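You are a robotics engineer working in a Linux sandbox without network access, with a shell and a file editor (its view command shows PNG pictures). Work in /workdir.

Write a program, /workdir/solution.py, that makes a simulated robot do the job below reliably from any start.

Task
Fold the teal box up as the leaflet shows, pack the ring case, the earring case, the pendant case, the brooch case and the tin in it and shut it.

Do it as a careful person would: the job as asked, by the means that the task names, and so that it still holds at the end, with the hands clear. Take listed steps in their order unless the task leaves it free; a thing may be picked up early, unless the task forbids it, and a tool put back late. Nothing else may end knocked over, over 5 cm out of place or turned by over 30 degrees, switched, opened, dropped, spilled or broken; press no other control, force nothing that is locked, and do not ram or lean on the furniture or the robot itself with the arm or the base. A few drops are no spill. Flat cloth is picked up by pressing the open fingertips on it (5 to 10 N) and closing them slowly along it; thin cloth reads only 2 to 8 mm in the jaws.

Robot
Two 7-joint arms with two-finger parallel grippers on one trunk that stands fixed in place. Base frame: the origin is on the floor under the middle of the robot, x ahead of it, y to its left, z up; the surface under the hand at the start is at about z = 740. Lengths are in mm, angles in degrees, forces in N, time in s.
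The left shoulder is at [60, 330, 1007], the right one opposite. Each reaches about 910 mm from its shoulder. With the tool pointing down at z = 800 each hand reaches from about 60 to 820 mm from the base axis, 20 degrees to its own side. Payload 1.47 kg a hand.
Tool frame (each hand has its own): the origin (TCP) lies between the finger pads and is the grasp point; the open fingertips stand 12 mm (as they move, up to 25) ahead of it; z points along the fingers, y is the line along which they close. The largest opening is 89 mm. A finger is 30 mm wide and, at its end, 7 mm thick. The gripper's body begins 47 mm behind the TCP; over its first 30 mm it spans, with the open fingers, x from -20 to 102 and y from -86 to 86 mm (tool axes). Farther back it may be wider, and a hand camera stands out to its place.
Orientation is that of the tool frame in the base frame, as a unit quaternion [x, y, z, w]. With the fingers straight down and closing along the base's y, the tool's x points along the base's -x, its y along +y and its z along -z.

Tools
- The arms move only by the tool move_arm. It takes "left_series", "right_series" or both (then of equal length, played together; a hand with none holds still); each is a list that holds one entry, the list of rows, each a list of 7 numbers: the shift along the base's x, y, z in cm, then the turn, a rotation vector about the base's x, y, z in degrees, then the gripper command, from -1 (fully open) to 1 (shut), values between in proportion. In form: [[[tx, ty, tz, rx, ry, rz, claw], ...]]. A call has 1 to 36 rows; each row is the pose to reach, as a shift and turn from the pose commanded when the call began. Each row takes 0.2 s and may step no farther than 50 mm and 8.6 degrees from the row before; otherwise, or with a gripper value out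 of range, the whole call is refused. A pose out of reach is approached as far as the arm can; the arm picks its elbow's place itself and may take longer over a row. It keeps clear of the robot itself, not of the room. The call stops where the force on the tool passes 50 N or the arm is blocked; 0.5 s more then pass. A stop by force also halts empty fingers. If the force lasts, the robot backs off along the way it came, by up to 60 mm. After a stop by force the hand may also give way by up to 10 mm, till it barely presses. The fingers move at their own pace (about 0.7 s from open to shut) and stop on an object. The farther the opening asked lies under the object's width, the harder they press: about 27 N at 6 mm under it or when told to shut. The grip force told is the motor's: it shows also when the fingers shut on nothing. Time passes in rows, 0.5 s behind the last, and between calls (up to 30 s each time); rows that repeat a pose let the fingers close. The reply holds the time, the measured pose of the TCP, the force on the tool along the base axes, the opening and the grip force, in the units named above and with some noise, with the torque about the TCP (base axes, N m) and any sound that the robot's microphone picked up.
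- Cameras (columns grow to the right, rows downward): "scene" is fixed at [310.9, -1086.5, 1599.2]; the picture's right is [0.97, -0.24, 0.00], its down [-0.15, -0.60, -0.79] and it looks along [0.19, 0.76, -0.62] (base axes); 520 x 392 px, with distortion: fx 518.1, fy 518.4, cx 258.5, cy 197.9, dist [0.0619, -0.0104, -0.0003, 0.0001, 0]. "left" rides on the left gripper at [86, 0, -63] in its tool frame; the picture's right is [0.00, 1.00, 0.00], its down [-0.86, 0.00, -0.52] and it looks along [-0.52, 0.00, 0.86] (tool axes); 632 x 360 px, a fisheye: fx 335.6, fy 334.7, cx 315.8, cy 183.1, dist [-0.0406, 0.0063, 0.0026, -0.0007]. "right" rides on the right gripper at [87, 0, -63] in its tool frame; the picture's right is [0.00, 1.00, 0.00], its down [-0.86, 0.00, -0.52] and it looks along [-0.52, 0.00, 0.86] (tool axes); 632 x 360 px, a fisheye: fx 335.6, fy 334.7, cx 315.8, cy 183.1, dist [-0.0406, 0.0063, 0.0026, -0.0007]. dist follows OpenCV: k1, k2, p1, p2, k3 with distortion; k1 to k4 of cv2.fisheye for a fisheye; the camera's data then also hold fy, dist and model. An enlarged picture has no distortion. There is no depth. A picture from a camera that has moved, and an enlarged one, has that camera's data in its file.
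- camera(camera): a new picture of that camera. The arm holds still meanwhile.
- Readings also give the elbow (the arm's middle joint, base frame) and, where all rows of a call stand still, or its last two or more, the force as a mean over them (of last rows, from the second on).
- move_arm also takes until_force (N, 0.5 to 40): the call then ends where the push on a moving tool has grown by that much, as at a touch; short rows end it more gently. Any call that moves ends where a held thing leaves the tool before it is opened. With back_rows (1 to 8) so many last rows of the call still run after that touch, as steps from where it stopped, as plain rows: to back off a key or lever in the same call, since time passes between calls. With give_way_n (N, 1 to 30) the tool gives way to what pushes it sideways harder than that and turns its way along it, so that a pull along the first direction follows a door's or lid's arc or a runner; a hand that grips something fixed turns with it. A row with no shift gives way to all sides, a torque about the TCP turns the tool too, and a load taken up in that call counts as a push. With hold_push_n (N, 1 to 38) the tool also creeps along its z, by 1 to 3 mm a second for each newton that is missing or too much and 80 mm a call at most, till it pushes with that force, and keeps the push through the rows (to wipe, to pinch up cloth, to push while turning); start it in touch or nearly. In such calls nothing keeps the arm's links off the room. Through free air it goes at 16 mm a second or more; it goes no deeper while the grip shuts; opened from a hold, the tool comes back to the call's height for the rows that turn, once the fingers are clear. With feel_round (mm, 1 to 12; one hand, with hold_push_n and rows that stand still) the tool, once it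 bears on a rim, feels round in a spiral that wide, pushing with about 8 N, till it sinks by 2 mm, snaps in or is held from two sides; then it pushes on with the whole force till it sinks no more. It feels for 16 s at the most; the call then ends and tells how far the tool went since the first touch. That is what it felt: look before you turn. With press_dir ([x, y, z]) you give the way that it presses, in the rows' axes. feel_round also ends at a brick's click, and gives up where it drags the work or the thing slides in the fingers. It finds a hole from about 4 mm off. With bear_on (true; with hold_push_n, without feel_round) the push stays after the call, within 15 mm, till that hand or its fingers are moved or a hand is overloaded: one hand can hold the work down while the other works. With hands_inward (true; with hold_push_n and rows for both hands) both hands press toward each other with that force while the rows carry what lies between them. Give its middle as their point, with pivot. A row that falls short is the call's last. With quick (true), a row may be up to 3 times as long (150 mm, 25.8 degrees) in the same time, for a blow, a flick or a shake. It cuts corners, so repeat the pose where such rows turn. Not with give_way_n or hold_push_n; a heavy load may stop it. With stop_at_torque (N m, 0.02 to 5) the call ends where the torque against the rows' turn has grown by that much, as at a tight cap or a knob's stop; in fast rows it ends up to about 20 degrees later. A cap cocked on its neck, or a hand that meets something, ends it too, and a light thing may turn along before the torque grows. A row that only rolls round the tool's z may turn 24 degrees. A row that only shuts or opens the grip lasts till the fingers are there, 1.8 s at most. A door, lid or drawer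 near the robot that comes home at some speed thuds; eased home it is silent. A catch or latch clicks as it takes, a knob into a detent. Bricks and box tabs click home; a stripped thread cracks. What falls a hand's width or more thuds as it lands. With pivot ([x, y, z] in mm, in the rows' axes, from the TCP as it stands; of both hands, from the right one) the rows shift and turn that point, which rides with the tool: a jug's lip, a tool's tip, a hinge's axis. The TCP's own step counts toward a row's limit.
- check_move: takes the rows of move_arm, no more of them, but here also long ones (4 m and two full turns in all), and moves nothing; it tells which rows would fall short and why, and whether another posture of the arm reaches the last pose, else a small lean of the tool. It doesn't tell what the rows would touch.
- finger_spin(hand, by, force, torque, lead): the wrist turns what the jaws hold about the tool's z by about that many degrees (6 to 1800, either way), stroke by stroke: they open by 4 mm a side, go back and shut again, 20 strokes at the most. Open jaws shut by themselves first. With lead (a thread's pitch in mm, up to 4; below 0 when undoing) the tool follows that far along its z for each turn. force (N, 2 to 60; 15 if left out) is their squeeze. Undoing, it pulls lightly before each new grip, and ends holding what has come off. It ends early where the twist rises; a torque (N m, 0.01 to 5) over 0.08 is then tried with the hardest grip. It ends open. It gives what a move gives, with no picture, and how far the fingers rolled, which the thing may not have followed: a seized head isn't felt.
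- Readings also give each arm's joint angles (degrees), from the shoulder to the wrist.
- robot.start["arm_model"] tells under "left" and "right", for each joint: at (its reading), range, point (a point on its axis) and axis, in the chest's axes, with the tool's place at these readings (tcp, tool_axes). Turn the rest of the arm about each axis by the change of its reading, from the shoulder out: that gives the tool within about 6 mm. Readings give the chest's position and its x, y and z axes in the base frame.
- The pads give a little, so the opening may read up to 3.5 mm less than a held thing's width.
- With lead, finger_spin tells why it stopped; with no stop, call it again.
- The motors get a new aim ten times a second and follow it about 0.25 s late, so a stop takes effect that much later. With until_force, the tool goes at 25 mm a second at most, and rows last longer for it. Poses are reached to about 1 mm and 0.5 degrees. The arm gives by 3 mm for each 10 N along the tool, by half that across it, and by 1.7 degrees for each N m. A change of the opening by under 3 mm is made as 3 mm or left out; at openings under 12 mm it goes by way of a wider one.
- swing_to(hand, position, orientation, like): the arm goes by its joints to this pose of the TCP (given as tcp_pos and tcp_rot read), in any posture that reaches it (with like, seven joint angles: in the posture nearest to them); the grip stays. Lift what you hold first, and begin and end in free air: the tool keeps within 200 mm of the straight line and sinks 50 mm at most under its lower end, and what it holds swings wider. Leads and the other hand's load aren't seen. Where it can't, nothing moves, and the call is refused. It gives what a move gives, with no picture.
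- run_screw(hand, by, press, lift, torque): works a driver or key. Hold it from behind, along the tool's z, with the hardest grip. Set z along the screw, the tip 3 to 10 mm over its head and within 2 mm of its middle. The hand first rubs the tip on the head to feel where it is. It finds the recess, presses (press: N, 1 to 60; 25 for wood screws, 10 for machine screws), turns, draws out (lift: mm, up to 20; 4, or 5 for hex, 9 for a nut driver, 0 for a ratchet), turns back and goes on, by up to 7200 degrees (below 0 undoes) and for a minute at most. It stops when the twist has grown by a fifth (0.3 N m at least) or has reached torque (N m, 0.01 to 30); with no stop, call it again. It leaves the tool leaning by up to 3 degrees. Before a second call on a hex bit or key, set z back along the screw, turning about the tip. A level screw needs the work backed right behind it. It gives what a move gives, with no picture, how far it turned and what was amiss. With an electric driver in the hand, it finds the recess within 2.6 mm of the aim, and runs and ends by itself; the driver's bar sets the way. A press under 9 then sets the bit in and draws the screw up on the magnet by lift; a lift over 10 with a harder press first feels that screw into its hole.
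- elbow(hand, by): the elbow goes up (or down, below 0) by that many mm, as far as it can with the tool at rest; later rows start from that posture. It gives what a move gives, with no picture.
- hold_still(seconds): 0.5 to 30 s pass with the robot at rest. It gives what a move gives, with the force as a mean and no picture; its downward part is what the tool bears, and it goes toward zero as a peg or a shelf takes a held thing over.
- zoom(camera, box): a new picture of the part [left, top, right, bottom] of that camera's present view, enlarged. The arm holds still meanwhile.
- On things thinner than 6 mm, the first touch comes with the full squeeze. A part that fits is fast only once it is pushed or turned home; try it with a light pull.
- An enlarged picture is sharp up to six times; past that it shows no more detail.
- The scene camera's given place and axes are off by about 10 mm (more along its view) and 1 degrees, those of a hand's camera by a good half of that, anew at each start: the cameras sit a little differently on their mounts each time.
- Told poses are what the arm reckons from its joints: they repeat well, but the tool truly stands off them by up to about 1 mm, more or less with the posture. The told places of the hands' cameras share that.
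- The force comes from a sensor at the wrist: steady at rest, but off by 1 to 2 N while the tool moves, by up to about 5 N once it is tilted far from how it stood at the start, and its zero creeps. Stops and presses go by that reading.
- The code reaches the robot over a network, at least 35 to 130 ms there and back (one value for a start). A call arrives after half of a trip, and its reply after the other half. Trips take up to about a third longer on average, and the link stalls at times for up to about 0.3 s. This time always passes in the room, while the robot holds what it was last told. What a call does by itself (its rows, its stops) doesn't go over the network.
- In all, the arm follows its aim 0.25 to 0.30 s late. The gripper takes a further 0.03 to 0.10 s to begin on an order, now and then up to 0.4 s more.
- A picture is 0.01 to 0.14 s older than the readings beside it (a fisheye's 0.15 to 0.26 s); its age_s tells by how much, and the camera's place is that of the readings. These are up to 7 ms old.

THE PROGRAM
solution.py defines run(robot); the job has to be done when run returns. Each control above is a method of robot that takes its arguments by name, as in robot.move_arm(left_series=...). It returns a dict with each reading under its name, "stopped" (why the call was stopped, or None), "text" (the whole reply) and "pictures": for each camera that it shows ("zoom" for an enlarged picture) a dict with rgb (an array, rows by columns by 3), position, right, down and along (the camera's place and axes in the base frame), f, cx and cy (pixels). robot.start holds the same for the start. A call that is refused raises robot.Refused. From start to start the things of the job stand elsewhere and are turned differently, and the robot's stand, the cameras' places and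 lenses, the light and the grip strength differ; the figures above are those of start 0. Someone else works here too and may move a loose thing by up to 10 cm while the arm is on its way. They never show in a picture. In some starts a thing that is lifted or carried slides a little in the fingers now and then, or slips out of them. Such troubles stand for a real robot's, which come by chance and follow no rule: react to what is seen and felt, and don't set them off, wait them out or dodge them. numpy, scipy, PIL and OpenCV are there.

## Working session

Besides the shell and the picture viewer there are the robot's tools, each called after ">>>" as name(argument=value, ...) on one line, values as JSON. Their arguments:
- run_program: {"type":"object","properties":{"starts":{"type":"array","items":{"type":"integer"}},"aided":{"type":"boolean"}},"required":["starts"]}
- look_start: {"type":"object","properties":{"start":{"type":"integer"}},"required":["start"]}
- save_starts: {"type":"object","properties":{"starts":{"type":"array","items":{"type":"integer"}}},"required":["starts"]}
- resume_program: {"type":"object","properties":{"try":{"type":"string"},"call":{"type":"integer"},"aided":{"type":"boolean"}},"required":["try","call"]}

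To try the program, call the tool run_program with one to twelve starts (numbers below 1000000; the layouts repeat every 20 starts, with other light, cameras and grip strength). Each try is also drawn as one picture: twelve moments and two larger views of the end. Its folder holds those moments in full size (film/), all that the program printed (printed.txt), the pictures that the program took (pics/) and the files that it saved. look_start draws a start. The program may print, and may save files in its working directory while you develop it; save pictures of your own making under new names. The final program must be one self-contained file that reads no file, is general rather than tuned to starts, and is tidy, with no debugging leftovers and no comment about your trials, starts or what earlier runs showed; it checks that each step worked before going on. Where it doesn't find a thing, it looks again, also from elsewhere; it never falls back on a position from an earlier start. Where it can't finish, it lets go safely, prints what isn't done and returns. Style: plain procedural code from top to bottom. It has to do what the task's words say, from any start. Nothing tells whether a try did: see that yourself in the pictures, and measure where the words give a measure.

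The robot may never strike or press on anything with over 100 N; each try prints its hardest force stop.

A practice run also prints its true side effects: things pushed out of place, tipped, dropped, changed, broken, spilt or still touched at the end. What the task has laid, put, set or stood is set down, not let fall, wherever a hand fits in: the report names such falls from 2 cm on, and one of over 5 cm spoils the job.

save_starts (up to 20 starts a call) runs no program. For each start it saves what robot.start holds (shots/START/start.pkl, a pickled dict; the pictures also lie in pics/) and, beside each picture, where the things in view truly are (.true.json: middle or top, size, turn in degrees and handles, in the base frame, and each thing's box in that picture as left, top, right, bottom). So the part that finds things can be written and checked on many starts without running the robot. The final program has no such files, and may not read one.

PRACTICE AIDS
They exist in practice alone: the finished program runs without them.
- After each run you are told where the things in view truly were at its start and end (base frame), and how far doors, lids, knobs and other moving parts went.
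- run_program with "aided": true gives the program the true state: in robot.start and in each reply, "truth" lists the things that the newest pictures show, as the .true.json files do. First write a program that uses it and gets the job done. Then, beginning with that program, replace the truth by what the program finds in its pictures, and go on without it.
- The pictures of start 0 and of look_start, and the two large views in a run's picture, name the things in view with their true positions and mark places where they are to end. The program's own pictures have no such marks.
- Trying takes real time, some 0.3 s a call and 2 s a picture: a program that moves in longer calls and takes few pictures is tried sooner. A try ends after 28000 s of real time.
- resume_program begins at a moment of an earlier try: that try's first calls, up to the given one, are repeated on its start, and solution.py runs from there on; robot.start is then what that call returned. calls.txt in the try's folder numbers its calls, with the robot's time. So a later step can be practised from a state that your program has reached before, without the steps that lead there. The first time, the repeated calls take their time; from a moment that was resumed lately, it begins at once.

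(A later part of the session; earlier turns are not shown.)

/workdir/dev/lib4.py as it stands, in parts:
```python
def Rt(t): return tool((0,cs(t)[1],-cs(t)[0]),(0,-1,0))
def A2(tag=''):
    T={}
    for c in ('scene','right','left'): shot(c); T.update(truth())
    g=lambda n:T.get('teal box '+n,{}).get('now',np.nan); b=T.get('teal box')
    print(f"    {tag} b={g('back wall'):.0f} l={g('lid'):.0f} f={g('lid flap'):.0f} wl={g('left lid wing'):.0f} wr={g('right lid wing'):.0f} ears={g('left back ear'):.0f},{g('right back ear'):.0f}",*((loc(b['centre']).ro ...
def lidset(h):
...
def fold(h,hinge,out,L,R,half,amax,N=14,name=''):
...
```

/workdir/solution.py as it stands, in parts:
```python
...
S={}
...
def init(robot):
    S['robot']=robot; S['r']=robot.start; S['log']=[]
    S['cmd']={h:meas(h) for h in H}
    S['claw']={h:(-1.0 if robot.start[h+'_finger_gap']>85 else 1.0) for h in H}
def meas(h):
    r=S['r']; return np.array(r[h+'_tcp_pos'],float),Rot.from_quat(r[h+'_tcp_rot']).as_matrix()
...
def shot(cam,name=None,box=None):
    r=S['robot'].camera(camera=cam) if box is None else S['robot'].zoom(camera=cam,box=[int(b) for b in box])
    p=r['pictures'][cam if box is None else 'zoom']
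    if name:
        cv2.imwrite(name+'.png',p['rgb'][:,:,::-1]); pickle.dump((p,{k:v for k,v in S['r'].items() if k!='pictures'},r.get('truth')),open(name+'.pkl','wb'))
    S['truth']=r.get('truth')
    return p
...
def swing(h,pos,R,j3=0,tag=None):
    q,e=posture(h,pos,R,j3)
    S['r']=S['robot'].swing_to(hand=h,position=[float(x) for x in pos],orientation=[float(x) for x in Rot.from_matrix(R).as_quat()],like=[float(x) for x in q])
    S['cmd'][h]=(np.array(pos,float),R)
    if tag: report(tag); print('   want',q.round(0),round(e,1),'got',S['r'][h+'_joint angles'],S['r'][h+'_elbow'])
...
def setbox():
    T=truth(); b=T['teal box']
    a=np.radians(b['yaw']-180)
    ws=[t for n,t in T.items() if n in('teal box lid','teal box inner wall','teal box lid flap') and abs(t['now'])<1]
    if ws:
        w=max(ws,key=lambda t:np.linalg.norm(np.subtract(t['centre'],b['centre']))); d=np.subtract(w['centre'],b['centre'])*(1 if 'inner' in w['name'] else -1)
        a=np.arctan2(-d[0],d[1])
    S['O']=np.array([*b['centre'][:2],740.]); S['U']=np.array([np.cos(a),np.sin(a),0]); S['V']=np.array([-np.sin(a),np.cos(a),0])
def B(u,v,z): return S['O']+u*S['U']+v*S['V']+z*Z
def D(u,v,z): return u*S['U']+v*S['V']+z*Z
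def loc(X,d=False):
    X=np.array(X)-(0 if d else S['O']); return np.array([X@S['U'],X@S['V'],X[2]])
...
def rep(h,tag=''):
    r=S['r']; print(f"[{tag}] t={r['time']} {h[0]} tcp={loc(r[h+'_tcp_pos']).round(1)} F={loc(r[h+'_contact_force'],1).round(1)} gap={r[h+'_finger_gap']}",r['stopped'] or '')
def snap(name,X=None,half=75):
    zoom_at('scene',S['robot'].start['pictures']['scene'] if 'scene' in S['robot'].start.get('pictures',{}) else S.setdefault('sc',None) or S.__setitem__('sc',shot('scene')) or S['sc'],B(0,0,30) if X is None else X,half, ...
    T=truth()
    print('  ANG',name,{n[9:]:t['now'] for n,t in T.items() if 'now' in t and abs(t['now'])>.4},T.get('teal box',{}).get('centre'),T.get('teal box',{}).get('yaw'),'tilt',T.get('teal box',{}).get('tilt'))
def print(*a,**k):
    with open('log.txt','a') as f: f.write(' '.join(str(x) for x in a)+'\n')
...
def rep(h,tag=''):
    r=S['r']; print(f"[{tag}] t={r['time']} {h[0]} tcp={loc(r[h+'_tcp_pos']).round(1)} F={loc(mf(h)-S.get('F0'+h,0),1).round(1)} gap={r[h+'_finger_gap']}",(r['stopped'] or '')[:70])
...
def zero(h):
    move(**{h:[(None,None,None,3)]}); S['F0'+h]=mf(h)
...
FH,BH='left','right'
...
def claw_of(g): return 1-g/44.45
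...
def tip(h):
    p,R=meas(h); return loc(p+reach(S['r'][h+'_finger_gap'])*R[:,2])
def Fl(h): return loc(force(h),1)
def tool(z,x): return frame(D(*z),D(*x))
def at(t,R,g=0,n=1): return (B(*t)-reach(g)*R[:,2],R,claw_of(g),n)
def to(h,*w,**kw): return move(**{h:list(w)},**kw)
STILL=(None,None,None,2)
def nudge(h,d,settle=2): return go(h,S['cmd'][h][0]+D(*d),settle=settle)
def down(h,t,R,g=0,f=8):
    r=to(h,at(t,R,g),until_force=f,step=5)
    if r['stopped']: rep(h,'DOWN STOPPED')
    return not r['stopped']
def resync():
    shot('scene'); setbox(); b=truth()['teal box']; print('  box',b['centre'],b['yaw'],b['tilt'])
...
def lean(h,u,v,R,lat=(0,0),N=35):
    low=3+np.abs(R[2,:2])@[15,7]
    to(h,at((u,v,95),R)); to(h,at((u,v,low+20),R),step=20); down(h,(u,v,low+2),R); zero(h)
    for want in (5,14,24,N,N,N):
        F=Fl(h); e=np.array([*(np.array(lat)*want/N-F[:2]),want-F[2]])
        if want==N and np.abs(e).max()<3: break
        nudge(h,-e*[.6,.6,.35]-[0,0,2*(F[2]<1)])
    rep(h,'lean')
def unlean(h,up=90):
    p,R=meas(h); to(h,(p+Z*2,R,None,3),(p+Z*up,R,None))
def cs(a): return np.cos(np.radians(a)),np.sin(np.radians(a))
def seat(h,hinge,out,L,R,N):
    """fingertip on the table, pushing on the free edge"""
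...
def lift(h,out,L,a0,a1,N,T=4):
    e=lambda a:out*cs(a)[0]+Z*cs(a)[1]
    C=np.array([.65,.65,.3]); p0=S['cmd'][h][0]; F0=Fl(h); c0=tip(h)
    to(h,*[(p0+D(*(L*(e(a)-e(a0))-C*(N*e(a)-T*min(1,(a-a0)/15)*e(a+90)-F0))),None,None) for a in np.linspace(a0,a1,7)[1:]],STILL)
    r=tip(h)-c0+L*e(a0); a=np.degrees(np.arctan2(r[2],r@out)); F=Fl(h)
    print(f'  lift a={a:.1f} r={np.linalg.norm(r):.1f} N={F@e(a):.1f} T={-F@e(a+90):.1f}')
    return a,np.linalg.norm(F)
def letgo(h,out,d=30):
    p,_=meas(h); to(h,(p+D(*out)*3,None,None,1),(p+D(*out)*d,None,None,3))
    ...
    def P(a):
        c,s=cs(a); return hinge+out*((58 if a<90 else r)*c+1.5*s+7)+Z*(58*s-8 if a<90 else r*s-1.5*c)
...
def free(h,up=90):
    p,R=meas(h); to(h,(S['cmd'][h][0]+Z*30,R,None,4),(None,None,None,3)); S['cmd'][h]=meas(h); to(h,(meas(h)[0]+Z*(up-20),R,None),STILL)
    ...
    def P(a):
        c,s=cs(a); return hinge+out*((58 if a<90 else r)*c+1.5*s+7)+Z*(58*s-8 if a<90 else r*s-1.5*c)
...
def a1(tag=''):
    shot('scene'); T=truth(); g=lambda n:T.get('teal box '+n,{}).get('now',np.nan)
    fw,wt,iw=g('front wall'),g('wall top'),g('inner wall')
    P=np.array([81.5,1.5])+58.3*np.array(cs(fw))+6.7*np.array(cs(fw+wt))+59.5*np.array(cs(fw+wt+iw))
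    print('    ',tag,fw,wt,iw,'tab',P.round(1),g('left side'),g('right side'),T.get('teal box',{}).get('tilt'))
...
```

```bash
cd /workdir
python3 - <<'E'
s=open('dev/lib4.py').read()
s=s.replace("""ears={g('left back ear'):.0f},{g('right back ear'):.0f}\"""","""ears={g('left back ear'):.0f},{g('right back ear'):.0f} wt={g('wall top'):.0f}\"""")
open('dev/lib4.py','w').write(s)
E
cat > dev/e21.py <<'E'
def run(robot):
    init(robot); setbox(); resync(); h=BH
    free(BH); free(FH,150); to(BH,at((130,-260,130),Rt(0)))
    R=tool((0,-.3,-1),(-1,0,0)); swing(FH,B(-55,-120,200),R,0,'F')
    lean(FH,-55,-215,R,lat=(-7,0)); resync(); A2()
    fold(h,np.array([97,-232,1.5]),np.array([1.,0,0]),50,tool((.07,0,-1),(0,-1,0)),7,165)
    unlean(FH); to(BH,at((60,-300,130),Rt(0)),at((-130,-300,130),Rt(0)))
    R=tool((0,-.3,-1),(1,0,0)); swing(FH,B(55,-120,200),R,0,'F')
    lean(FH,55,-215,R,lat=(7,0)); resync(); A2()
    fold(h,np.array([-97,-232,1.5]),np.array([-1.,0,0]),50,tool((-.07,0,-1),(0,-1,0)),7,165)
    unlean(FH); to(BH,at((0,-360,130),Rt(0)))
    lean(FH,0,-160,R,lat=(0,7)); resync(); A2()
    fold(h,np.array([0,-292.7,1.5]),np.array([0,-1.,0]),50,Rt(-4),15,155)
    unlean(FH); A2('end'); snap('a',B(0,-150,30),75); shot('left','l')
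E
cat dev/lib[0-4].py dev/e21.py > solution.py
```

```text
(no output)
```

>>> resume_program(try="026_start0", call=482, aided=true)

```text
start 0: the program ran to its end; ended at 683 s after 181 calls; force stops 0; side effects: none; picture: runs/029_start0/film.png
truly, at the start (base frame, mm): teal box middle [536.0, 15.0, 741.0], turned 177.0 degrees; ring case middle [496.0, 320.0, 756.0], turned 15.0 degrees; teal box inside top [536.0, 14.0, 743.0], turned 177.0 degrees; earring case middle [749.0, 296.0, 753.0], turned 25.0 degrees; pendant case middle [498.0, 411.0, 753.0], turned 91.0 degrees; brooch case middle [573.0, -449.0, 754.0], turned -118.0 degrees; tin middle [664.0, -342.0, 752.0], turned 113.0 degrees; teal box inner wall middle [544.0, 190.0, 741.0], turned to -0.0 degrees (shut 90.0, open 0.0); teal box wall top middle [542.0, 158.0, 741.0], turned to -0.0 degrees (shut 90.0, open 0.0); teal box right front ear middle [410.0, 129.0, 741.0], turned to -0.0 degrees (shut 90.0, open 0.0); teal box front wall middle [541.0, 126.0, 741.0], turned to -0.0 degrees (shut 90.0, open 0.0); teal box right lid wing middle [407.0, -199.0, 741.0], turned to 0.0 degrees (shut 90.0, open 0.0); teal box right back ear middle [401.0, -86.0, 741.0], turned to 0.0 degrees (shut 90.0, open 0.0); teal box lid middle [526.0, -201.0, 741.0], turned to 0.0 degrees (shut 90.0, open 0.0); teal box back wall middle [531.0, -95.0, 741.0], turned to -0.0 degrees (shut 90.0, open 0.0); teal box left front ear middle [671.0, 117.0, 741.0], turned to -0.0 degrees (shut 90.0, open 0.0)
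truly, at the end (base frame, mm): teal box middle [525.0, 24.0, 742.0], turned -177.0 degrees; teal box inside top [526.0, 22.0, 744.0], turned -177.0 degrees; brooch case middle [573.0, -449.0, 754.0], turned -118.0 degrees; tin middle [664.0, -342.0, 752.0], turned 113.0 degrees; teal box lid flap middle [540.0, -266.0, 780.0], turned to 89.4 degrees (shut 90.0, open 0.0); teal box back wall middle [531.0, -87.0, 742.0], turned to -1.4 degrees (shut 90.0, open 0.0); teal box lid middle [536.0, -192.0, 749.0], turned to 6.4 degrees (shut 90.0, open 0.0); teal box left back ear middle [603.0, -57.0, 772.0], turned to 77.9 degrees (shut 90.0, open 0.0); teal box right back ear middle [457.0, -64.0, 772.0], turned to 77.6 degrees (shut 90.0, open 0.0); teal box left lid wing middle [635.0, -188.0, 771.0], turned to 85.2 degrees (shut 90.0, open 0.0); teal box right lid wing middle [439.0, -198.0, 771.0], turned to 87.4 degrees (shut 90.0, open 0.0); teal box left side middle [627.0, 29.0, 771.0], turned to 89.1 degrees (shut 90.0, open 0.0); teal box right side middle [424.0, 19.0, 771.0], turned to 89.1 degrees (shut 90.0, open 0.0); teal box wall top middle [521.0, 103.0, 800.0], turned to 87.9 degrees (shut 90.0, open 0.0); teal box inner wall middle [522.0, 99.0, 771.0], turned to 91.4 degrees (shut 90.0, open 0.0); filigree ring middle [500.0, -525.0, 745.0], turned -3.0 degrees
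truly, parts that move: teal box inner wall turns from 90 (shut) to 0 (open) degrees: -0 at the start, -0 to 91.4 on the way, 91.4 at the end; teal box wall top turns from 90 (shut) to 0 (open) degrees: -0 at the start, -0 to 88 on the way, 87.9 at the end; teal box right front ear turns from 90 (shut) to 0 (open) degrees: -0 at the start, -0 to 89.6 on the way, 89.6 at the end; teal box front wall turns from 90 (shut) to 0 (open) degrees: -0 at the start, -0 to 89.5 on the way, 89.5 at the end; teal box right lid wing turns from 90 (shut) to 0 (open) degrees: 0 at the start, 0 to 167.6 on the way, 87.4 at the end; teal box right back ear turns from 90 (shut) to 0 (open) degrees: 0 at the start, 0 to 77.7 on the way, 77.6 at the end; teal box lid turns from 90 (shut) to 0 (open) degrees: 0 at the start, 0 to 11.2 on the way, 6.4 at the end; teal box back wall turns from 90 (shut) to 0 (open) degrees: -0 at the start, -1.4 to -0 on the way, -1.4 at the end
```

```bash
cd /workdir; dev/L | grep -v ANG | head -70
```

```text
  box [527.0, 22.0, 741.0] -177.0 0
   RESYNC left [ -8.2   9.5 -23.8] [0.2, -0.4, 0.0]
[F] t=507.0 stop=None | l p=[478.2, -101.1, 940.1] F=[0.1, -0.4, 0.0] gap=0.0 | r p=[668.7, -231.4, 894.0] F=[0.1, 0.2, 0.1] gap=0.0
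   want [  42.   18.   -0.  102.   16.   49. -144.] 0.0 got [41.4, 17.9, 1.1, 102.5, 15.4, 48.5, -144.1] [164.0, 236.9, 1270.1]
[lean] t=520.2 l tcp=[ -50.9 -209.9   26.5] F=[-5.9 -0.1 28. ] gap=0.0 
  box [524.0, 27.0, 742.0] -177.0 0
     b=-1 l=1 f=0 wl=0 wr=0 ears=78,78 wt=nan [0. 0. 2.] -177.0 0
[seat] t=533.3 r tcp=[ 149.2 -231.7   26. ] F=[12.7  1.2 -0.1] gap=0.0 
  lift a=38.8 r=48.9 N=9.6 T=3.7
    first b=-1 l=1 f=0 wl=16 wr=0 ears=78,78 wt=nan [0. 0. 2.] -177.0 0
[seat] t=547.1 r tcp=[ 156.9 -231.5   25.8] F=[ 6.5 -0.1  1.5] gap=0.0 
  lift a=61.1 r=49.5 N=5.8 T=1.9
  over 154 [-1.9  0.1  2.7]
     b=-1 l=1 f=0 wl=155 wr=0 ears=78,78 wt=nan [0. 0. 2.] -177.0 0
  over 158 [-1.8  0.1  2.6]
     b=-1 l=1 f=0 wl=161 wr=0 ears=78,78 wt=nan [0. 0. 2.] -177.0 0
  over 164 [-2.   0.2  2.5]
     b=-1 l=1 f=0 wl=166 wr=0 ears=78,78 wt=nan [0. 0. 2.] -177.0 0
    rest b=-1 l=1 f=0 wl=85 wr=0 ears=78,78 wt=nan [0. 0. 2.] -177.0 0
[F] t=570.3 stop=None | l p=[585.8, -89.8, 939.9] F=[0.2, -0.4, 0.1] gap=0.0 | r p=[410.2, -278.7, 894.4] F=[0.2, 0.1, -0.2] gap=0.0
   want [35. 34.  0. 78. 15. 59. 31.] 0.0 got [35.7, 33.8, -1.3, 78.1, 16.0, 58.7, 30.5] [229.0, 210.0, 1221.0]
[lean] t=583.3 l tcp=[  54.2 -207.4   26.5] F=[ 5.8  1.6 27. ] gap=0.0 
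  box [524.0, 28.0, 742.0] -177.0 0
     b=-1 l=1 f=0 wl=85 wr=0 ears=78,78 wt=88 [0. 0. 2.] -177.0 0
[seat] t=598.2 r tcp=[-151.  -231.5   24.3] F=[-14.1   1.6   4.8] gap=0.0 
  lift a=40.0 r=49.3 N=12.5 T=4.0
    first b=-1 l=1 f=0 wl=85 wr=16 ears=78,78 wt=nan [0. 0. 2.] -177.0 0
[seat] t=610.5 r tcp=[-153.5 -231.6   24.2] F=[-5.7 -0.1  5.3] gap=0.0 
  lift a=58.4 r=53.8 N=21.6 T=6.8
  over 154 [-0.4 -0.4  2.4]
     b=-1 l=1 f=0 wl=85 wr=157 ears=78,78 wt=nan [0. 0. 2.] -177.0 0
  over 160 [-0.1  0.   2.1]
     b=-1 l=1 f=0 wl=85 wr=163 ears=78,78 wt=nan [0. 0. 2.] -177.0 0
  over 164 [ 0.1 -0.5  2.2]
     b=-1 l=1 f=0 wl=85 wr=168 ears=78,78 wt=nan [0. 0. 2.] -177.0 0
    rest b=-1 l=1 f=0 wl=85 wr=87 ears=78,78 wt=88 [0. 0. 2.] -177.0 0
[lean] t=640.8 l tcp=[   2.7 -158.    26.5] F=[-1.5  8.1 29.9] gap=0.0 
  box [526.0, 24.0, 742.0] -177.0 0
     b=-1 l=1 f=0 wl=85 wr=87 ears=78,78 wt=88 [0. 0. 2.] -177.0 0
[seat] t=654.3 r tcp=[  -0.5 -355.5   25.2] F=[  0.2 -13.4   3. ] gap=0.0 
  lift a=39.6 r=50.4 N=14.5 T=4.2
    first b=-1 l=1 f=16 wl=85 wr=87 ears=78,78 wt=nan [0. 0. 2.] -177.0 0
[seat] t=667.8 r tcp=[  -0.6 -354.9   25.1] F=[-0.1 -6.   1.5] gap=0.0 
  lift a=61.0 r=48.4 N=4.4 T=3.1
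  over 145 [ 0.  -2.6  1.4]
     b=-1 l=1 f=151 wl=85 wr=87 ears=78,78 wt=88 [-0. -1.  2.] -177.0 0
  over 151 [ 0.5 -1.2  1.8]
     b=-1 l=1 f=156 wl=85 wr=87 ears=78,78 wt=88 [-0. -1.  2.] -177.0 0
  over 154 [ 0.5 -1.1  1.6]
     b=-1 l=1 f=159 wl=85 wr=87 ears=78,78 wt=88 [-0. -1.  2.] -177.0 0
    rest b=-1 l=1 f=89 wl=85 wr=87 ears=78,78 wt=88 [-0. -1.  2.] -177.0 0
    end b=-1 l=6 f=89 wl=85 wr=87 ears=78,78 wt=88 [-1.  0.  2.] -177.0 0
```

```bash
cd /workdir
cat > dev/lib5.py <<'E'
def Rw(t): return tool((0,cs(t)[1],-cs(t)[0]),(1,0,0))
def Rf(su,l=.3): return tool((0,-l,-1),(su,0,0))
def dirn(a): return np.array([0,-cs(a)[0],cs(a)[1]])
HB=np.array([0,-81.5,1.5])
def lip(h,u):
    out=np.array([0,-1.,0]); hinge=np.array([u,-292.7,1.5]); R=Rw(-4)
    to(h,at(hinge+out*62+Z*100,R),at(hinge+out*62+Z*60,R))
    seat(h,hinge,out,50,R,14); edge=tip(h)[1]+7; lift(h,out,50,0,40,14); letgo(h,out,22); A2('lip')
    R=Rw(45); g=30; n=dirn(135)
    low=lambda dv,z,g:at(np.array([u,edge+dv,z])+n*g/2,R,g)
    to(h,(meas(h)[0]+Z*30,None,None),low(-10,45,g)); to(h,low(-10,25,g),STILL); to(h,low(-10,7,g),until_force=6,step=5)
    to(h,low(24,7,g),STILL,step=10); rep(h,'under'); A2()
    to(h,*[low(24,9,k) for k in (24,18,12,6)],low(24,10,0),(None,None,None,4)); rep(h,'pinched'); A2()
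    return edge
def pull_up(h,edge):
    p0,R0=S['cmd'][h]; J0=np.array([tip(h)[0],edge+50,1.5]); off=R0.T@(p0-B(*J0)); hb=J0+[0,211.2,0]; dr=0; path=[]
    for b in (0,6,14,24,36,50,64,76,84,90,96):
        R=Rw(45-min(b,84)*.5); F=Fl(h)
        if path: dr+=np.clip(.5*(5+F@dirn(path[-1][0])),-2,2)
        w=(B(*(hb+(211.2+dr)*dirn(b)))+R@off,R,None); path.append((b,w)); to(h,w,STILL,step=20)
        F=Fl(h); print(f'  b={b} dr={dr:.1f} T={-F@dirn(b):.1f} Q={-F@dirn(b+90):.1f} gap',S['r'][h+'_finger_gap']); A2()
    to(h,*[w for b,w in path[-2::-1]],STILL,step=20); rep(h,'laid back'); A2()
E
cat > dev/e22.py <<'E'
def run(robot):
    init(robot); setbox(); resync(); h=BH
    free(FH,150); swing(FH,B(-30,-60,200),Rf(-1),0,'F'); swing(BH,B(40,-340,160),Rw(-4),0,'B')
    lean(FH,0,-200,Rf(-1),lat=(0,7)); resync(); A2()
    edge=lip(h,30); print('edge',edge); snap('a',B(0,-300,30),50)
    unlean(FH,110); lean(FH,-40,0,Rf(-1,.15),lat=(0,0),N=28)
    pull_up(h,edge)
    unlean(FH,110); A2('F up'); lean(FH,-55,-215,Rf(-1),lat=(-7,0)); A2('F on lid')
    p,R=meas(h); to(h,(p+D(*dirn(135))*4,R,claw_of(12),4),(p+D(*dirn(45))*40+D(*dirn(135))*4,R,None),(p+D(0,-40,110),Rw(0),1)); A2('released')
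E
cat dev/lib[0-5].py dev/e22.py > solution.py
```

```text
(no output)
```

>>> resume_program(try="022_start0", call=398, aided=true)

```text
start 0: the program ran to its end; ended at 543 s after 129 calls; force stops 0; side effects: order box lid is still touched; picture: runs/030_start0/film.png
truly, at the start (base frame, mm): teal box middle [536.0, 15.0, 741.0], turned 177.0 degrees; ring case middle [496.0, 320.0, 756.0], turned 15.0 degrees; teal box inside top [536.0, 14.0, 743.0], turned 177.0 degrees; earring case middle [749.0, 296.0, 753.0], turned 25.0 degrees; pendant case middle [498.0, 411.0, 753.0], turned 91.0 degrees; brooch case middle [573.0, -449.0, 754.0], turned -118.0 degrees; tin middle [664.0, -342.0, 752.0], turned 113.0 degrees; teal box inner wall middle [544.0, 190.0, 741.0], turned to -0.0 degrees (shut 90.0, open 0.0); teal box wall top middle [542.0, 158.0, 741.0], turned to -0.0 degrees (shut 90.0, open 0.0); teal box right front ear middle [410.0, 129.0, 741.0], turned to -0.0 degrees (shut 90.0, open 0.0); teal box front wall middle [541.0, 126.0, 741.0], turned to -0.0 degrees (shut 90.0, open 0.0); teal box right lid wing middle [407.0, -199.0, 741.0], turned to 0.0 degrees (shut 90.0, open 0.0); teal box right back ear middle [401.0, -86.0, 741.0], turned to 0.0 degrees (shut 90.0, open 0.0); teal box lid middle [526.0, -201.0, 741.0], turned to 0.0 degrees (shut 90.0, open 0.0); teal box back wall middle [531.0, -95.0, 741.0], turned to -0.0 degrees (shut 90.0, open 0.0); teal box left front ear middle [671.0, 117.0, 741.0], turned to -0.0 degrees (shut 90.0, open 0.0)
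truly, at the end (base frame, mm): teal box middle [524.0, 16.0, 742.0], turned -177.0 degrees; teal box inside top [524.0, 14.0, 743.0], turned -177.0 degrees; brooch case middle [573.0, -449.0, 754.0], turned -118.0 degrees; tin middle [664.0, -342.0, 752.0], turned 113.0 degrees; teal box lid middle [537.0, -200.0, 741.0], turned to 0.1 degrees (shut 90.0, open 0.0); teal box right lid wing middle [418.0, -210.0, 742.0], turned to 0.2 degrees (shut 90.0, open 0.0); teal box back wall middle [531.0, -95.0, 742.0], turned to 0.1 degrees (shut 90.0, open 0.0); teal box right back ear middle [456.0, -73.0, 771.0], turned to 77.7 degrees (shut 90.0, open 0.0); teal box lid flap middle [543.0, -299.0, 750.0], turned to 21.5 degrees (shut 90.0, open 0.0); teal box left back ear middle [603.0, -64.0, 771.0], turned to 78.1 degrees (shut 90.0, open 0.0); teal box left lid wing middle [656.0, -196.0, 742.0], turned to 0.1 degrees (shut 90.0, open 0.0); teal box right side middle [422.0, 10.0, 771.0], turned to 88.5 degrees (shut 90.0, open 0.0); filigree ring middle [500.0, -525.0, 745.0], turned -3.0 degrees; plain band middle [557.0, -540.0, 745.0], turned -162.0 degrees; filigree ring middle [615.0, -550.0, 745.0], turned -70.0 degrees; filigree ring middle [673.0, -530.0, 745.0], turned -95.0 degrees
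truly, parts that move: teal box inner wall turns from 90 (shut) to 0 (open) degrees: -0 at the start, -0 to 101.4 on the way, 101.4 at the end; teal box wall top turns from 90 (shut) to 0 (open) degrees: -0 at the start, -0 to 88 on the way, 77.8 at the end; teal box right front ear turns from 90 (shut) to 0 (open) degrees: -0 at the start, -0 to 90 on the way, 89.9 at the end; teal box front wall turns from 90 (shut) to 0 (open) degrees: -0 at the start, -0 to 89.7 on the way, 89.7 at the end; teal box right lid wing turns from 90 (shut) to 0 (open) degrees: 0 at the start, 0 to 0.2 on the way, 0.2 at the end; teal box right back ear turns from 90 (shut) to 0 (open) degrees: 0 at the start, 0 to 89 on the way, 77.7 at the end; teal box lid turns from 90 (shut) to 0 (open) degrees: 0 at the start, 0 to 33.9 on the way, 0.1 at the end; teal box back wall turns from 90 (shut) to 0 (open) degrees: -0 at the start, -0 to 82.9 on the way, 0.1 at the end
```

```bash
cd /workdir; dev/L | grep -v ANG | sed 's/wl=.*ears/ears/' | head -70
```

```text
  box [526.0, 21.0, 741.0] -177.0 0
   RESYNC left [ -7.8  10.3 -23.5] [-0.2, -0.6, 0.1]
[F] t=434.3 stop=None | l p=[499.1, -40.1, 940.0] F=[-0.1, 0.0, 0.2] gap=0.0 | r p=[540.8, -278.0, 899.8] F=[0.3, 0.1, 0.1] gap=0.0
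   want [  36.   14.   -0.  107.   17.   49. -151.] 0.0 got [31.9, 14.0, 4.5, 107.5, 15.8, 48.9, -150.3] [160.9, 262.0, 1279.1]
[B] t=438.8 stop=None | l p=[499.2, -40.0, 940.0] F=[0.0, 0.0, -0.1] gap=0.0 | r p=[582.2, -316.5, 899.4] F=[0.3, 0.1, 0.0] gap=0.0
   want [  3.  14.   0. 111.  -5.  55.   3.] 0.0 got [2.5, 13.9, 0.4, 111.1, -4.7, 55.1, 2.9] [180.9, -323.9, 1278.9]
[lean] t=453.4 l tcp=[   2.4 -197.    26.4] F=[ 0.7  5.6 27.2] gap=0.0 
  box [522.0, 24.0, 742.0] -177.0 0
     b=-0 l=0 f=0 ears=78,78 wt=nan [0. 0. 2.] -177.0 0
[seat] t=468.6 r tcp=[  30.4 -345.2   24.3] F=[ -1.  -13.6   4.1] gap=0.0 
  lift a=42.7 r=49.4 N=13.1 T=3.5
    lip b=-0 l=0 f=17 ears=78,78 wt=nan [0. 0. 2.] -177.0 0
[under] t=479.4 r tcp=[  30.3 -323.1   34.9] F=[-0.3 -2.1 -0. ] gap=30.2 
     b=-0 l=0 f=30 ears=78,78 wt=nan [0. 0. 2.] -177.0 0
[pinched] t=482.1 r tcp=[  30.  -326.2   32.6] F=[-4.8  6.8 12. ] gap=3.6 
     b=-0 l=0 f=42 ears=78,78 wt=nan [0. 0. 2.] -177.0 0
edge -340.1349809285002
[lean] t=498.5 l tcp=[-39.6   3.7  27. ] F=[-0.6  1.2 25. ] gap=0.0 
  b=0 dr=0.0 T=1.8 Q=-10.9 gap 3.2
     b=0 l=-0 f=43 ears=78,78 wt=88 [ 2. -6.  1.] -177.0 0
  b=6 dr=1.6 T=3.5 Q=-1.0 gap 2.9
     b=2 l=3 f=42 ears=nan,78 wt=88 [ 2. -7.  1.] -177.0 0
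  b=14 dr=2.3 T=4.3 Q=-0.7 gap 3.2
     b=8 l=6 f=37 ears=nan,78 wt=88 [ 2. -7.  1.] -177.0 0
  b=24 dr=2.7 T=5.1 Q=0.2 gap 3.2
     b=15 l=10 f=31 ears=nan,78 wt=88 [ 2. -7.  1.] -177.0 0
  b=36 dr=2.6 T=7.7 Q=1.3 gap 3.2
     b=18 l=23 f=22 ears=nan,78 wt=87 [ 2. -8.  1.] -177.0 0
  b=50 dr=1.2 T=9.6 Q=2.3 gap 3.2
     b=24 l=33 f=12 ears=nan,80 wt=80 [ 1. -8.  2.] -178.0 0
  b=64 dr=-0.8 T=8.6 Q=0.7 gap 3.2
     b=53 l=15 f=9 ears=nan,86 wt=78 [ 2. -8.  2.] -177.0 0
  b=76 dr=-2.5 T=7.3 Q=1.0 gap 3.2
     b=64 l=16 f=3 ears=nan,87 wt=78 [ 2. -8.  2.] -177.0 0
  b=84 dr=-3.7 T=5.7 Q=0.9 gap 3.2
     b=71 l=17 f=-1 ears=nan,88 wt=78 [ 2. -8.  2.] -177.0 0
  b=90 dr=-4.0 T=5.0 Q=0.9 gap 3.2
     b=77 l=17 f=-7 ears=nan,88 wt=78 [ 2. -8.  2.] -177.0 0
  b=96 dr=-4.0 T=3.9 Q=0.8 gap 3.2
     b=83 l=17 f=-12 ears=nan,89 wt=78 [ 2. -8.  2.] -177.0 0
[laid back] t=523.8 r tcp=[  30.  -334.3   34.4] F=[-5.5  1.3  9.4] gap=3.2 
     b=-0 l=-0 f=43 ears=nan,78 wt=78 [ 2. -8.  1.] -177.0 0
    F up b=nan l=0 f=43 ears=nan,78 wt=78 [ 2. -8.  2.] -177.0 0
[lean] t=539.6 l tcp=[ -53.3 -209.    26.3] F=[-6.8  0.1 28. ] gap=0.0 
    F on lid b=0 l=0 f=43 ears=78,78 wt=nan [ 2. -8.  2.] -177.0 0
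    released b=0 l=0 f=22 ears=78,78 wt=nan [ 2. -8.  2.] -177.0 0
```

View /workdir/v/grip.png

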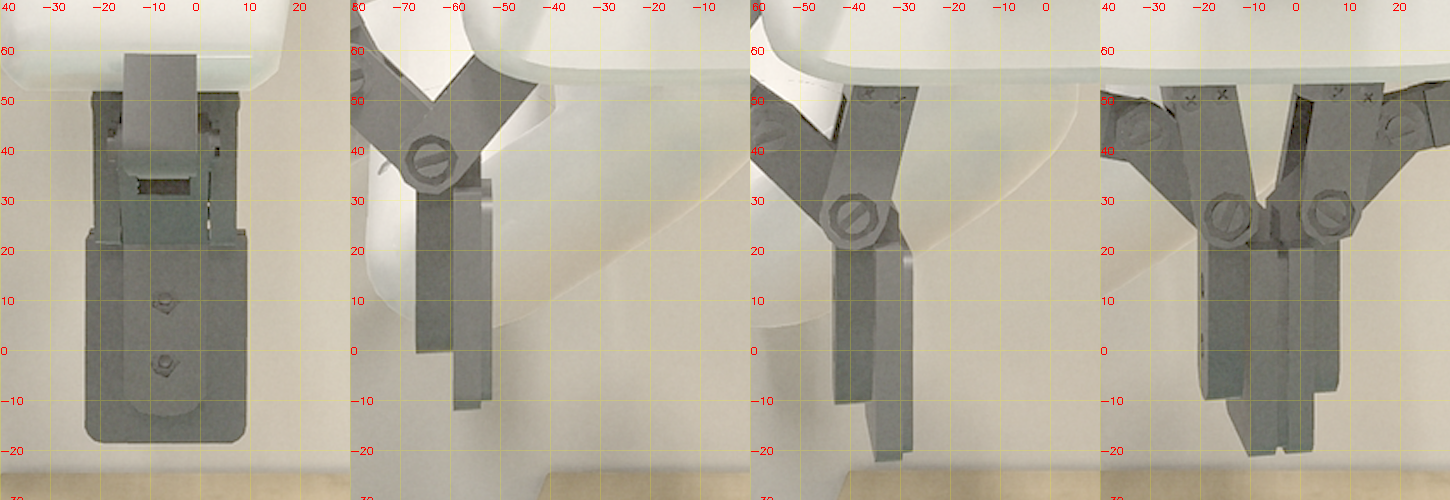

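```bash
cd /workdir; python3 - <<'E'
s=open('dev/lib5.py').read()
s=s.replace("""rep(h,'pinched'); A2()
""","""rep(h,'pinched')
    for i in range(2): nudge(h,Fl(h)*[.6,.6,.33]+[0,0,.5]); rep(h,'null')
    A2()
""").replace("low(24,9,k) for k in (24,18,12,6)],low(24,10,0)","low(24,11,k) for k in (24,18,12,6)],low(24,13,0)")
s+='''
def ear_home(h,su):
    R=tool((su*.1,.2,-1),(0,-1,0)); P=lambda u,v,z=10:at((su*u,-(78.3+v),z),R)
    to(h,P(60,42,100),P(60,42,70)); down(h,(su*60,-120.3,10),R); zero(h)
    to(h,*[P(*p) for p in ((60,15),(64,-8),(72,-26),(77,-32))],STILL,step=10)
    for u in (80,83,86,89,92):
        to(h,P(u,-33),STILL); print('  ear',u,tip(h).round(1),Fl(h).round(1)); A2()
        if -su*Fl(h)[0]>6: break
    to(h,P(70,-26),P(60,-8),P(55,20),P(55,20,100),step=12); A2('rest')
'''
open('dev/lib5.py','w').write(s)
s=open('dev/e22.py').read()
s=s.replace("    free(FH,150); swing(FH,B(-30,-60,200),Rf(-1),0,'F'); swing(BH,B(40,-340,160),Rw(-4),0,'B')\n","""    free(FH,150); swing(FH,B(0,30,200),Rf(-1,.1),0); swing(BH,B(0,-200,160),Rt(10),0)
    lean(FH,0,40,Rf(-1,.1),N=28); resync()
    ear_home(BH,1); ear_home(BH,-1)
    unlean(FH,110); to(BH,at((0,-300,130),Rt(0))); swing(BH,B(40,-340,160),Rw(-4),0)
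""")
open('dev/e22.py','w').write(s)
E
cat dev/lib[0-5].py dev/e22.py > solution.py
```

```text
(no output)
```

>>> resume_program(try="022_start0", call=398, aided=true)

```text
start 0: the program ran to its end; ended at 600 s after 183 calls; force stops 0; side effects: order box lid is still touched; picture: runs/031_start0/film.png
truly, at the start (base frame, mm): teal box middle [536.0, 15.0, 741.0], turned 177.0 degrees; ring case middle [496.0, 320.0, 756.0], turned 15.0 degrees; teal box inside top [536.0, 14.0, 743.0], turned 177.0 degrees; earring case middle [749.0, 296.0, 753.0], turned 25.0 degrees; pendant case middle [498.0, 411.0, 753.0], turned 91.0 degrees; brooch case middle [573.0, -449.0, 754.0], turned -118.0 degrees; tin middle [664.0, -342.0, 752.0], turned 113.0 degrees; teal box inner wall middle [544.0, 190.0, 741.0], turned to -0.0 degrees (shut 90.0, open 0.0); teal box wall top middle [542.0, 158.0, 741.0], turned to -0.0 degrees (shut 90.0, open 0.0); teal box right front ear middle [410.0, 129.0, 741.0], turned to -0.0 degrees (shut 90.0, open 0.0); teal box front wall middle [541.0, 126.0, 741.0], turned to -0.0 degrees (shut 90.0, open 0.0); teal box right lid wing middle [407.0, -199.0, 741.0], turned to 0.0 degrees (shut 90.0, open 0.0); teal box right back ear middle [401.0, -86.0, 741.0], turned to 0.0 degrees (shut 90.0, open 0.0); teal box lid middle [526.0, -201.0, 741.0], turned to 0.0 degrees (shut 90.0, open 0.0); teal box back wall middle [531.0, -95.0, 741.0], turned to -0.0 degrees (shut 90.0, open 0.0); teal box left front ear middle [671.0, 117.0, 741.0], turned to -0.0 degrees (shut 90.0, open 0.0)
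truly, at the end (base frame, mm): teal box middle [524.0, 22.0, 742.0], turned -177.0 degrees; teal box inside top [524.0, 21.0, 744.0], turned -177.0 degrees; brooch case middle [573.0, -449.0, 754.0], turned -118.0 degrees; tin middle [664.0, -342.0, 752.0], turned 113.0 degrees; teal box lid middle [536.0, -194.0, 741.0], turned to 0.0 degrees (shut 90.0, open 0.0); teal box right lid wing middle [417.0, -204.0, 742.0], turned to 0.2 degrees (shut 90.0, open 0.0); teal box back wall middle [530.0, -88.0, 741.0], turned to 0.4 degrees (shut 90.0, open 0.0); teal box lid flap middle [542.0, -292.0, 751.0], turned to 22.6 degrees (shut 90.0, open 0.0); teal box right back ear middle [456.0, -55.0, 771.0], turned to 99.2 degrees (shut 90.0, open 0.0); teal box left lid wing middle [656.0, -190.0, 742.0], turned to 0.1 degrees (shut 90.0, open 0.0); teal box left back ear middle [601.0, -47.0, 771.0], turned to 99.1 degrees (shut 90.0, open 0.0); teal box right side middle [423.0, 16.0, 771.0], turned to 89.7 degrees (shut 90.0, open 0.0); filigree ring middle [500.0, -525.0, 745.0], turned -3.0 degrees; plain band middle [557.0, -540.0, 745.0], turned -162.0 degrees; filigree ring middle [615.0, -550.0, 745.0], turned -70.0 degrees; filigree ring middle [673.0, -530.0, 745.0], turned -95.0 degrees
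truly, parts that move: teal box inner wall turns from 90 (shut) to 0 (open) degrees: -0 at the start, -0 to 91.3 on the way, 86.6 at the end; teal box wall top turns from 90 (shut) to 0 (open) degrees: -0 at the start, -0 to 94 on the way, 92.7 at the end; teal box right front ear turns from 90 (shut) to 0 (open) degrees: -0 at the start, -0 to 90.1 on the way, 89.6 at the end; teal box front wall turns from 90 (shut) to 0 (open) degrees: -0 at the start, -0 to 90.4 on the way, 89.5 at the end; teal box right lid wing turns from 90 (shut) to 0 (open) degrees: 0 at the start, 0 to 0.2 on the way, 0.2 at the end; teal box right back ear turns from 90 (shut) to 0 (open) degrees: 0 at the start, 0 to 172 on the way, 99.2 at the end; teal box lid turns from 90 (shut) to 0 (open) degrees: 0 at the start, 0 to 9.7 on the way, 0 at the end; teal box back wall turns from 90 (shut) to 0 (open) degrees: -0 at the start, -0 to 90.7 on the way, 0.4 at the end
```

```bash
cd /workdir; dev/L | grep -v ANG | sed 's/wl=.*ears/ears/' | head -90
```

```text
  box [526.0, 21.0, 741.0] -177.0 0
   RESYNC left [ -7.8  10.3 -23.5] [-0.2, -0.6, 0.1]
[lean] t=451.8 l tcp=[ 1.2 42.  31. ] F=[-2.   0.7 25.1] gap=0.0 
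  box [520.0, 29.0, 741.0] -177.0 0
  ear 80 [ 79.6 -45.5   9.8] [-0.8 -0.1 -0.4]
     b=-0 l=nan f=nan ears=168,78 wt=94 [0. 0. 1.] -177.0 0
  ear 83 [ 82.4 -44.9  10.8] [-2.   0.6  1. ]
     b=-0 l=nan f=nan ears=172,78 wt=94 [0. 0. 1.] -177.0 0
  ear 86 [ 83.3 -44.5  10.8] [-7.3 -0.4  3.3]
     b=0 l=nan f=nan ears=172,78 wt=94 [ 1. -0.  1.] -177.0 0
    rest b=0 l=nan f=nan ears=99,78 wt=94 [ 1. -0.  1.] -177.0 0
  ear 80 [-79.9 -44.9  10.4] [ 0.9 -0.3  0.1]
     b=0 l=-0 f=nan ears=99,169 wt=94 [ 1. -0.  1.] -177.0 0
  ear 83 [-81.8 -45.2  10.8] [3.6 0.7 0.8]
     b=-0 l=nan f=nan ears=99,172 wt=94 [ 1. -0.  1.] -177.0 0
  ear 86 [-82.6 -45.4  11.5] [6.1 0.1 1.1]
     b=0 l=nan f=nan ears=99,172 wt=94 [ 1. -0.  1.] -177.0 0
    rest b=-0 l=nan f=nan ears=99,99 wt=94 [ 1. -0.  1.] -177.0 0
[lean] t=508.4 l tcp=[   2.3 -197.    26.4] F=[-0.8  7.  28.5] gap=0.0 
  box [523.0, 25.0, 742.0] -177.0 0
     b=-0 l=0 f=0 ears=99,99 wt=93 [0. 0. 2.] -177.0 0
[seat] t=522.3 r tcp=[  30.1 -345.4   24.3] F=[  1.  -12.9   1.5] gap=0.0 
  lift a=40.1 r=49.5 N=13.3 T=3.8
    lip b=-0 l=0 f=16 ears=99,99 wt=nan [0. 0. 2.] -177.0 0
[under] t=533.0 r tcp=[  29.8 -323.6   34.9] F=[-0.1 -2.4 -0.2] gap=30.2 
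     b=-0 l=0 f=30 ears=99,99 wt=nan [0. 0. 2.] -177.0 0
[pinched] t=535.7 r tcp=[  29.9 -327.3   34.1] F=[-3.7  5.9  7. ] gap=3.6 
[null] t=537.0 r tcp=[  29.5 -327.1   34.8] F=[2.7 3.5 1.8] gap=3.2 
[null] t=538.2 r tcp=[  29.4 -326.9   35. ] F=[-0.9  1.7  2.4] gap=2.9 
     b=-0 l=0 f=44 ears=99,99 wt=nan [0. 0. 2.] -177.0 0
edge -340.4032684582109
[lean] t=553.8 l tcp=[-40.4   4.3  26.9] F=[-0.3  0.4 24.9] gap=0.0 
  b=0 dr=0.0 T=-0.2 Q=-3.5 gap 2.9
     b=0 l=-0 f=44 ears=99,99 wt=93 [ 1. -3.  1.] -177.0 0
  b=6 dr=2.0 T=2.0 Q=-0.6 gap 2.9
     b=3 l=4 f=40 ears=99,99 wt=93 [ 1. -3.  1.] -177.0 0
  b=14 dr=3.5 T=3.5 Q=-0.2 gap 2.9
     b=9 l=7 f=35 ears=99,99 wt=93 [ 1. -3.  1.] -177.0 0
  b=24 dr=4.3 T=5.3 Q=0.5 gap 2.9
     b=17 l=10 f=30 ears=99,99 wt=93 [ 1. -3.  1.] -177.0 0
  b=36 dr=4.1 T=5.9 Q=0.7 gap 3.2
     b=29 l=10 f=24 ears=99,99 wt=93 [ 1. -3.  1.] -177.0 0
  b=50 dr=3.7 T=6.9 Q=1.0 gap 3.2
     b=45 l=8 f=17 ears=nan,99 wt=93 [ 1. -4.  1.] -177.0 0
  b=64 dr=2.7 T=7.7 Q=1.2 gap 3.2
     b=60 l=7 f=11 ears=nan,99 wt=93 [ 1. -4.  1.] -177.0 0
  b=76 dr=1.4 T=8.1 Q=1.3 gap 2.9
     b=72 l=6 f=5 ears=nan,99 wt=93 [ 1. -4.  2.] -177.0 0
  b=84 dr=-0.2 T=8.4 Q=1.2 gap 2.9
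     b=81 l=5 f=1 ears=nan,99 wt=93 [ 1. -3.  2.] -177.0 0
  b=90 dr=-1.9 T=5.9 Q=1.0 gap 2.9
     b=87 l=5 f=-5 ears=nan,99 wt=93 [ 1. -3.  2.] -177.0 0
  b=96 dr=-2.3 T=4.8 Q=1.2 gap 2.9
     b=91 l=8 f=-11 ears=nan,99 wt=93 [ 1. -3.  2.] -177.0 0
[laid back] t=579.1 r tcp=[  29.8 -330.4   36.9] F=[-2.2 -1.2  1.2] gap=3.2 
     b=0 l=0 f=44 ears=99,99 wt=93 [ 1. -3.  1.] -177.0 0
    F up b=0 l=0 f=44 ears=99,99 wt=93 [-0. -2.  2.] -177.0 0
[lean] t=596.5 l tcp=[ -53.4 -208.5   26.3] F=[-7.7  1.5 29.6] gap=0.0 
    F on lid b=0 l=0 f=45 ears=99,99 wt=nan [ 1. -3.  2.] -177.0 0
    released b=0 l=0 f=23 ears=99,99 wt=nan [ 1. -3.  2.] -177.0 0
```

```bash
cd /workdir
tail -1 runs/031*/calls.txt; cat > dev/lib6.py <<'E'
def fold(h,hinge,out,L,R,half,first=True,N=14):
    to(h,at(hinge+out*(L+half+5)+Z*100,R),at(hinge+out*(L+half+5)+Z*60,R))
    if first: seat(h,hinge,out,L+half-7,R,N); lift(h,out,L,0,38,N); letgo(h,out,22)
    seat(h,hinge,out,L+half-7,R,5); lift(h,out,L,16,60,5,2.5)
    r=L-9
    def P(a):
        c,s=cs(a); return hinge+out*((L if a<90 else r)*c+1.5*s+half)+Z*(L*s-9 if a<90 else r*s-1.5*c)
    to(h,*[at(P(a),R) for a in np.arange(68,166,7.5)],at(P(168),R),STILL)
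    for a in np.arange(172,190,3):
        to(h,at(P(a),R),STILL); print(f'  over {a}',tip(h).round(1),Fl(h).round(1))
        if Fl(h)[2]>7: break
    A2()
    to(h,*[at(P(b),R) for b in np.arange(a-10,95,-9)],at(P(95)+Z*3+out*15,R),at(P(90)+out*30+Z*8,R),at(P(90)+out*30+Z*60,R),step=15); A2('rest')
def corner_raise(h):
    R=Rt(-4); out=np.array([0,-1.,0]); hinge=np.array([0,-81.5,1.5]); L=212.7
    to(h,at(hinge+out*(L+25)+Z*100,R)); seat(h,hinge,out,L+10,R,4); A2('seat')
    c=loc(S['cmd'][h][0]+25*R[:,2]); path=[]; dr=0
    for b in (6,15,30,45,60,75,88,94):
        F=Fl(h)
        if path: dr+=np.clip(.5*(F@dirn(path[-1][0])-4),-2,2)
        w=at(c-L*dirn(0)+(L+dr)*dirn(b)+dirn(b+90)*b/90*5,R); path.append((b,w)); to(h,w,STILL,step=20)
        F=Fl(h); print(f'  b={b} dr={dr:.1f} N={F@dirn(b):.1f} Q={-F@dirn(b+90):.1f}'); A2()
    to(h,*[w for b,w in path[-2:2:-1]],step=20); to(h,(meas(h)[0]+D(*dirn(45))*40,None,None,3),STILL); A2('rest')
def shut(h):
    P=lambda c,r,a,t:at(c+r*dirn(a)-15*loc(-Rt(t)[:,0],1),Rt(t))
    HL=np.array([0,-81.5,59.6])
    to(h,P(HB,250,25,35)); to(h,P(HB,187,22,35),until_force=6)
    to(h,*[P(HB,187,a,35) for a in (35,50,65,80)],P(HL,128,88,35),STILL,step=20,until_force=8); rep(h,'up'); A2()
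    for a,t in ((100,35),(112,30),(125,25)):
        to(h,P(HL,128,a,t),STILL,step=15); rep(h,a); A2()
    p,R=meas(FH); to(FH,(p+D(0,30,0),None,None),(p+D(0,120,100),None,None))
    for a,t in ((135,20),(145,15),(153,10),(160,6),(166,3),(171,0),(175,0),(178,0),(180,0),(182,0),(184,0)):
        to(h,P(HL,128,a,t),STILL,step=15); rep(h,a); A2()
        if np.linalg.norm(Fl(h))>25: break
    snap('c',B(0,0,30),60)
    nudge(h,(0,0,15)); A2('15 up'); nudge(h,(0,0,60)); A2('up')
E
cat > dev/e23.py <<'E'
def run(robot):
    init(robot); setbox(); resync(); h=BH
    swing(BH,B(100,-280,160),Rt(0),0)
    fold(h,np.array([97,-232,1.5]),np.array([1.,0,0]),50,tool((.07,0,-1),(0,-1,0)),7)
    free(FH); to(BH,at((60,-300,130),Rt(0)),at((-130,-300,130),Rt(0)))
    swing(FH,B(55,-120,200),Rf(1),0)
    lean(FH,55,-215,Rf(1),lat=(7,0)); resync()
    fold(h,np.array([-97,-232,1.5]),np.array([-1.,0,0]),50,tool((-.07,0,-1),(0,-1,0)),7)
    unlean(FH); to(BH,at((0,-360,130),Rt(0)))
    lean(FH,0,-160,Rf(1),lat=(0,3)); resync()
    fold(h,np.array([0,-292.7,1.5]),np.array([0,-1.,0]),50,Rt(-4),15,first=False)
    unlean(FH,110); lean(FH,40,5,Rf(1,.15),N=28); resync()
    corner_raise(h); unlean(FH,130); snap('a',B(0,-80,60),75)
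    R=tool((0,-.5,-1),(1,0,0)); to(FH,at((0,110,130),R),at((0,110,45),R)); zero(FH); resync()
    to(FH,at((0,92,45),R),STILL); rep(FH,'brace')
    shut(h); snap('d',B(0,0,30),60); shot('right','r')
E
cat dev/lib[0-6].py dev/e23.py > solution.py
```

```text
581 600.2 s camera
```

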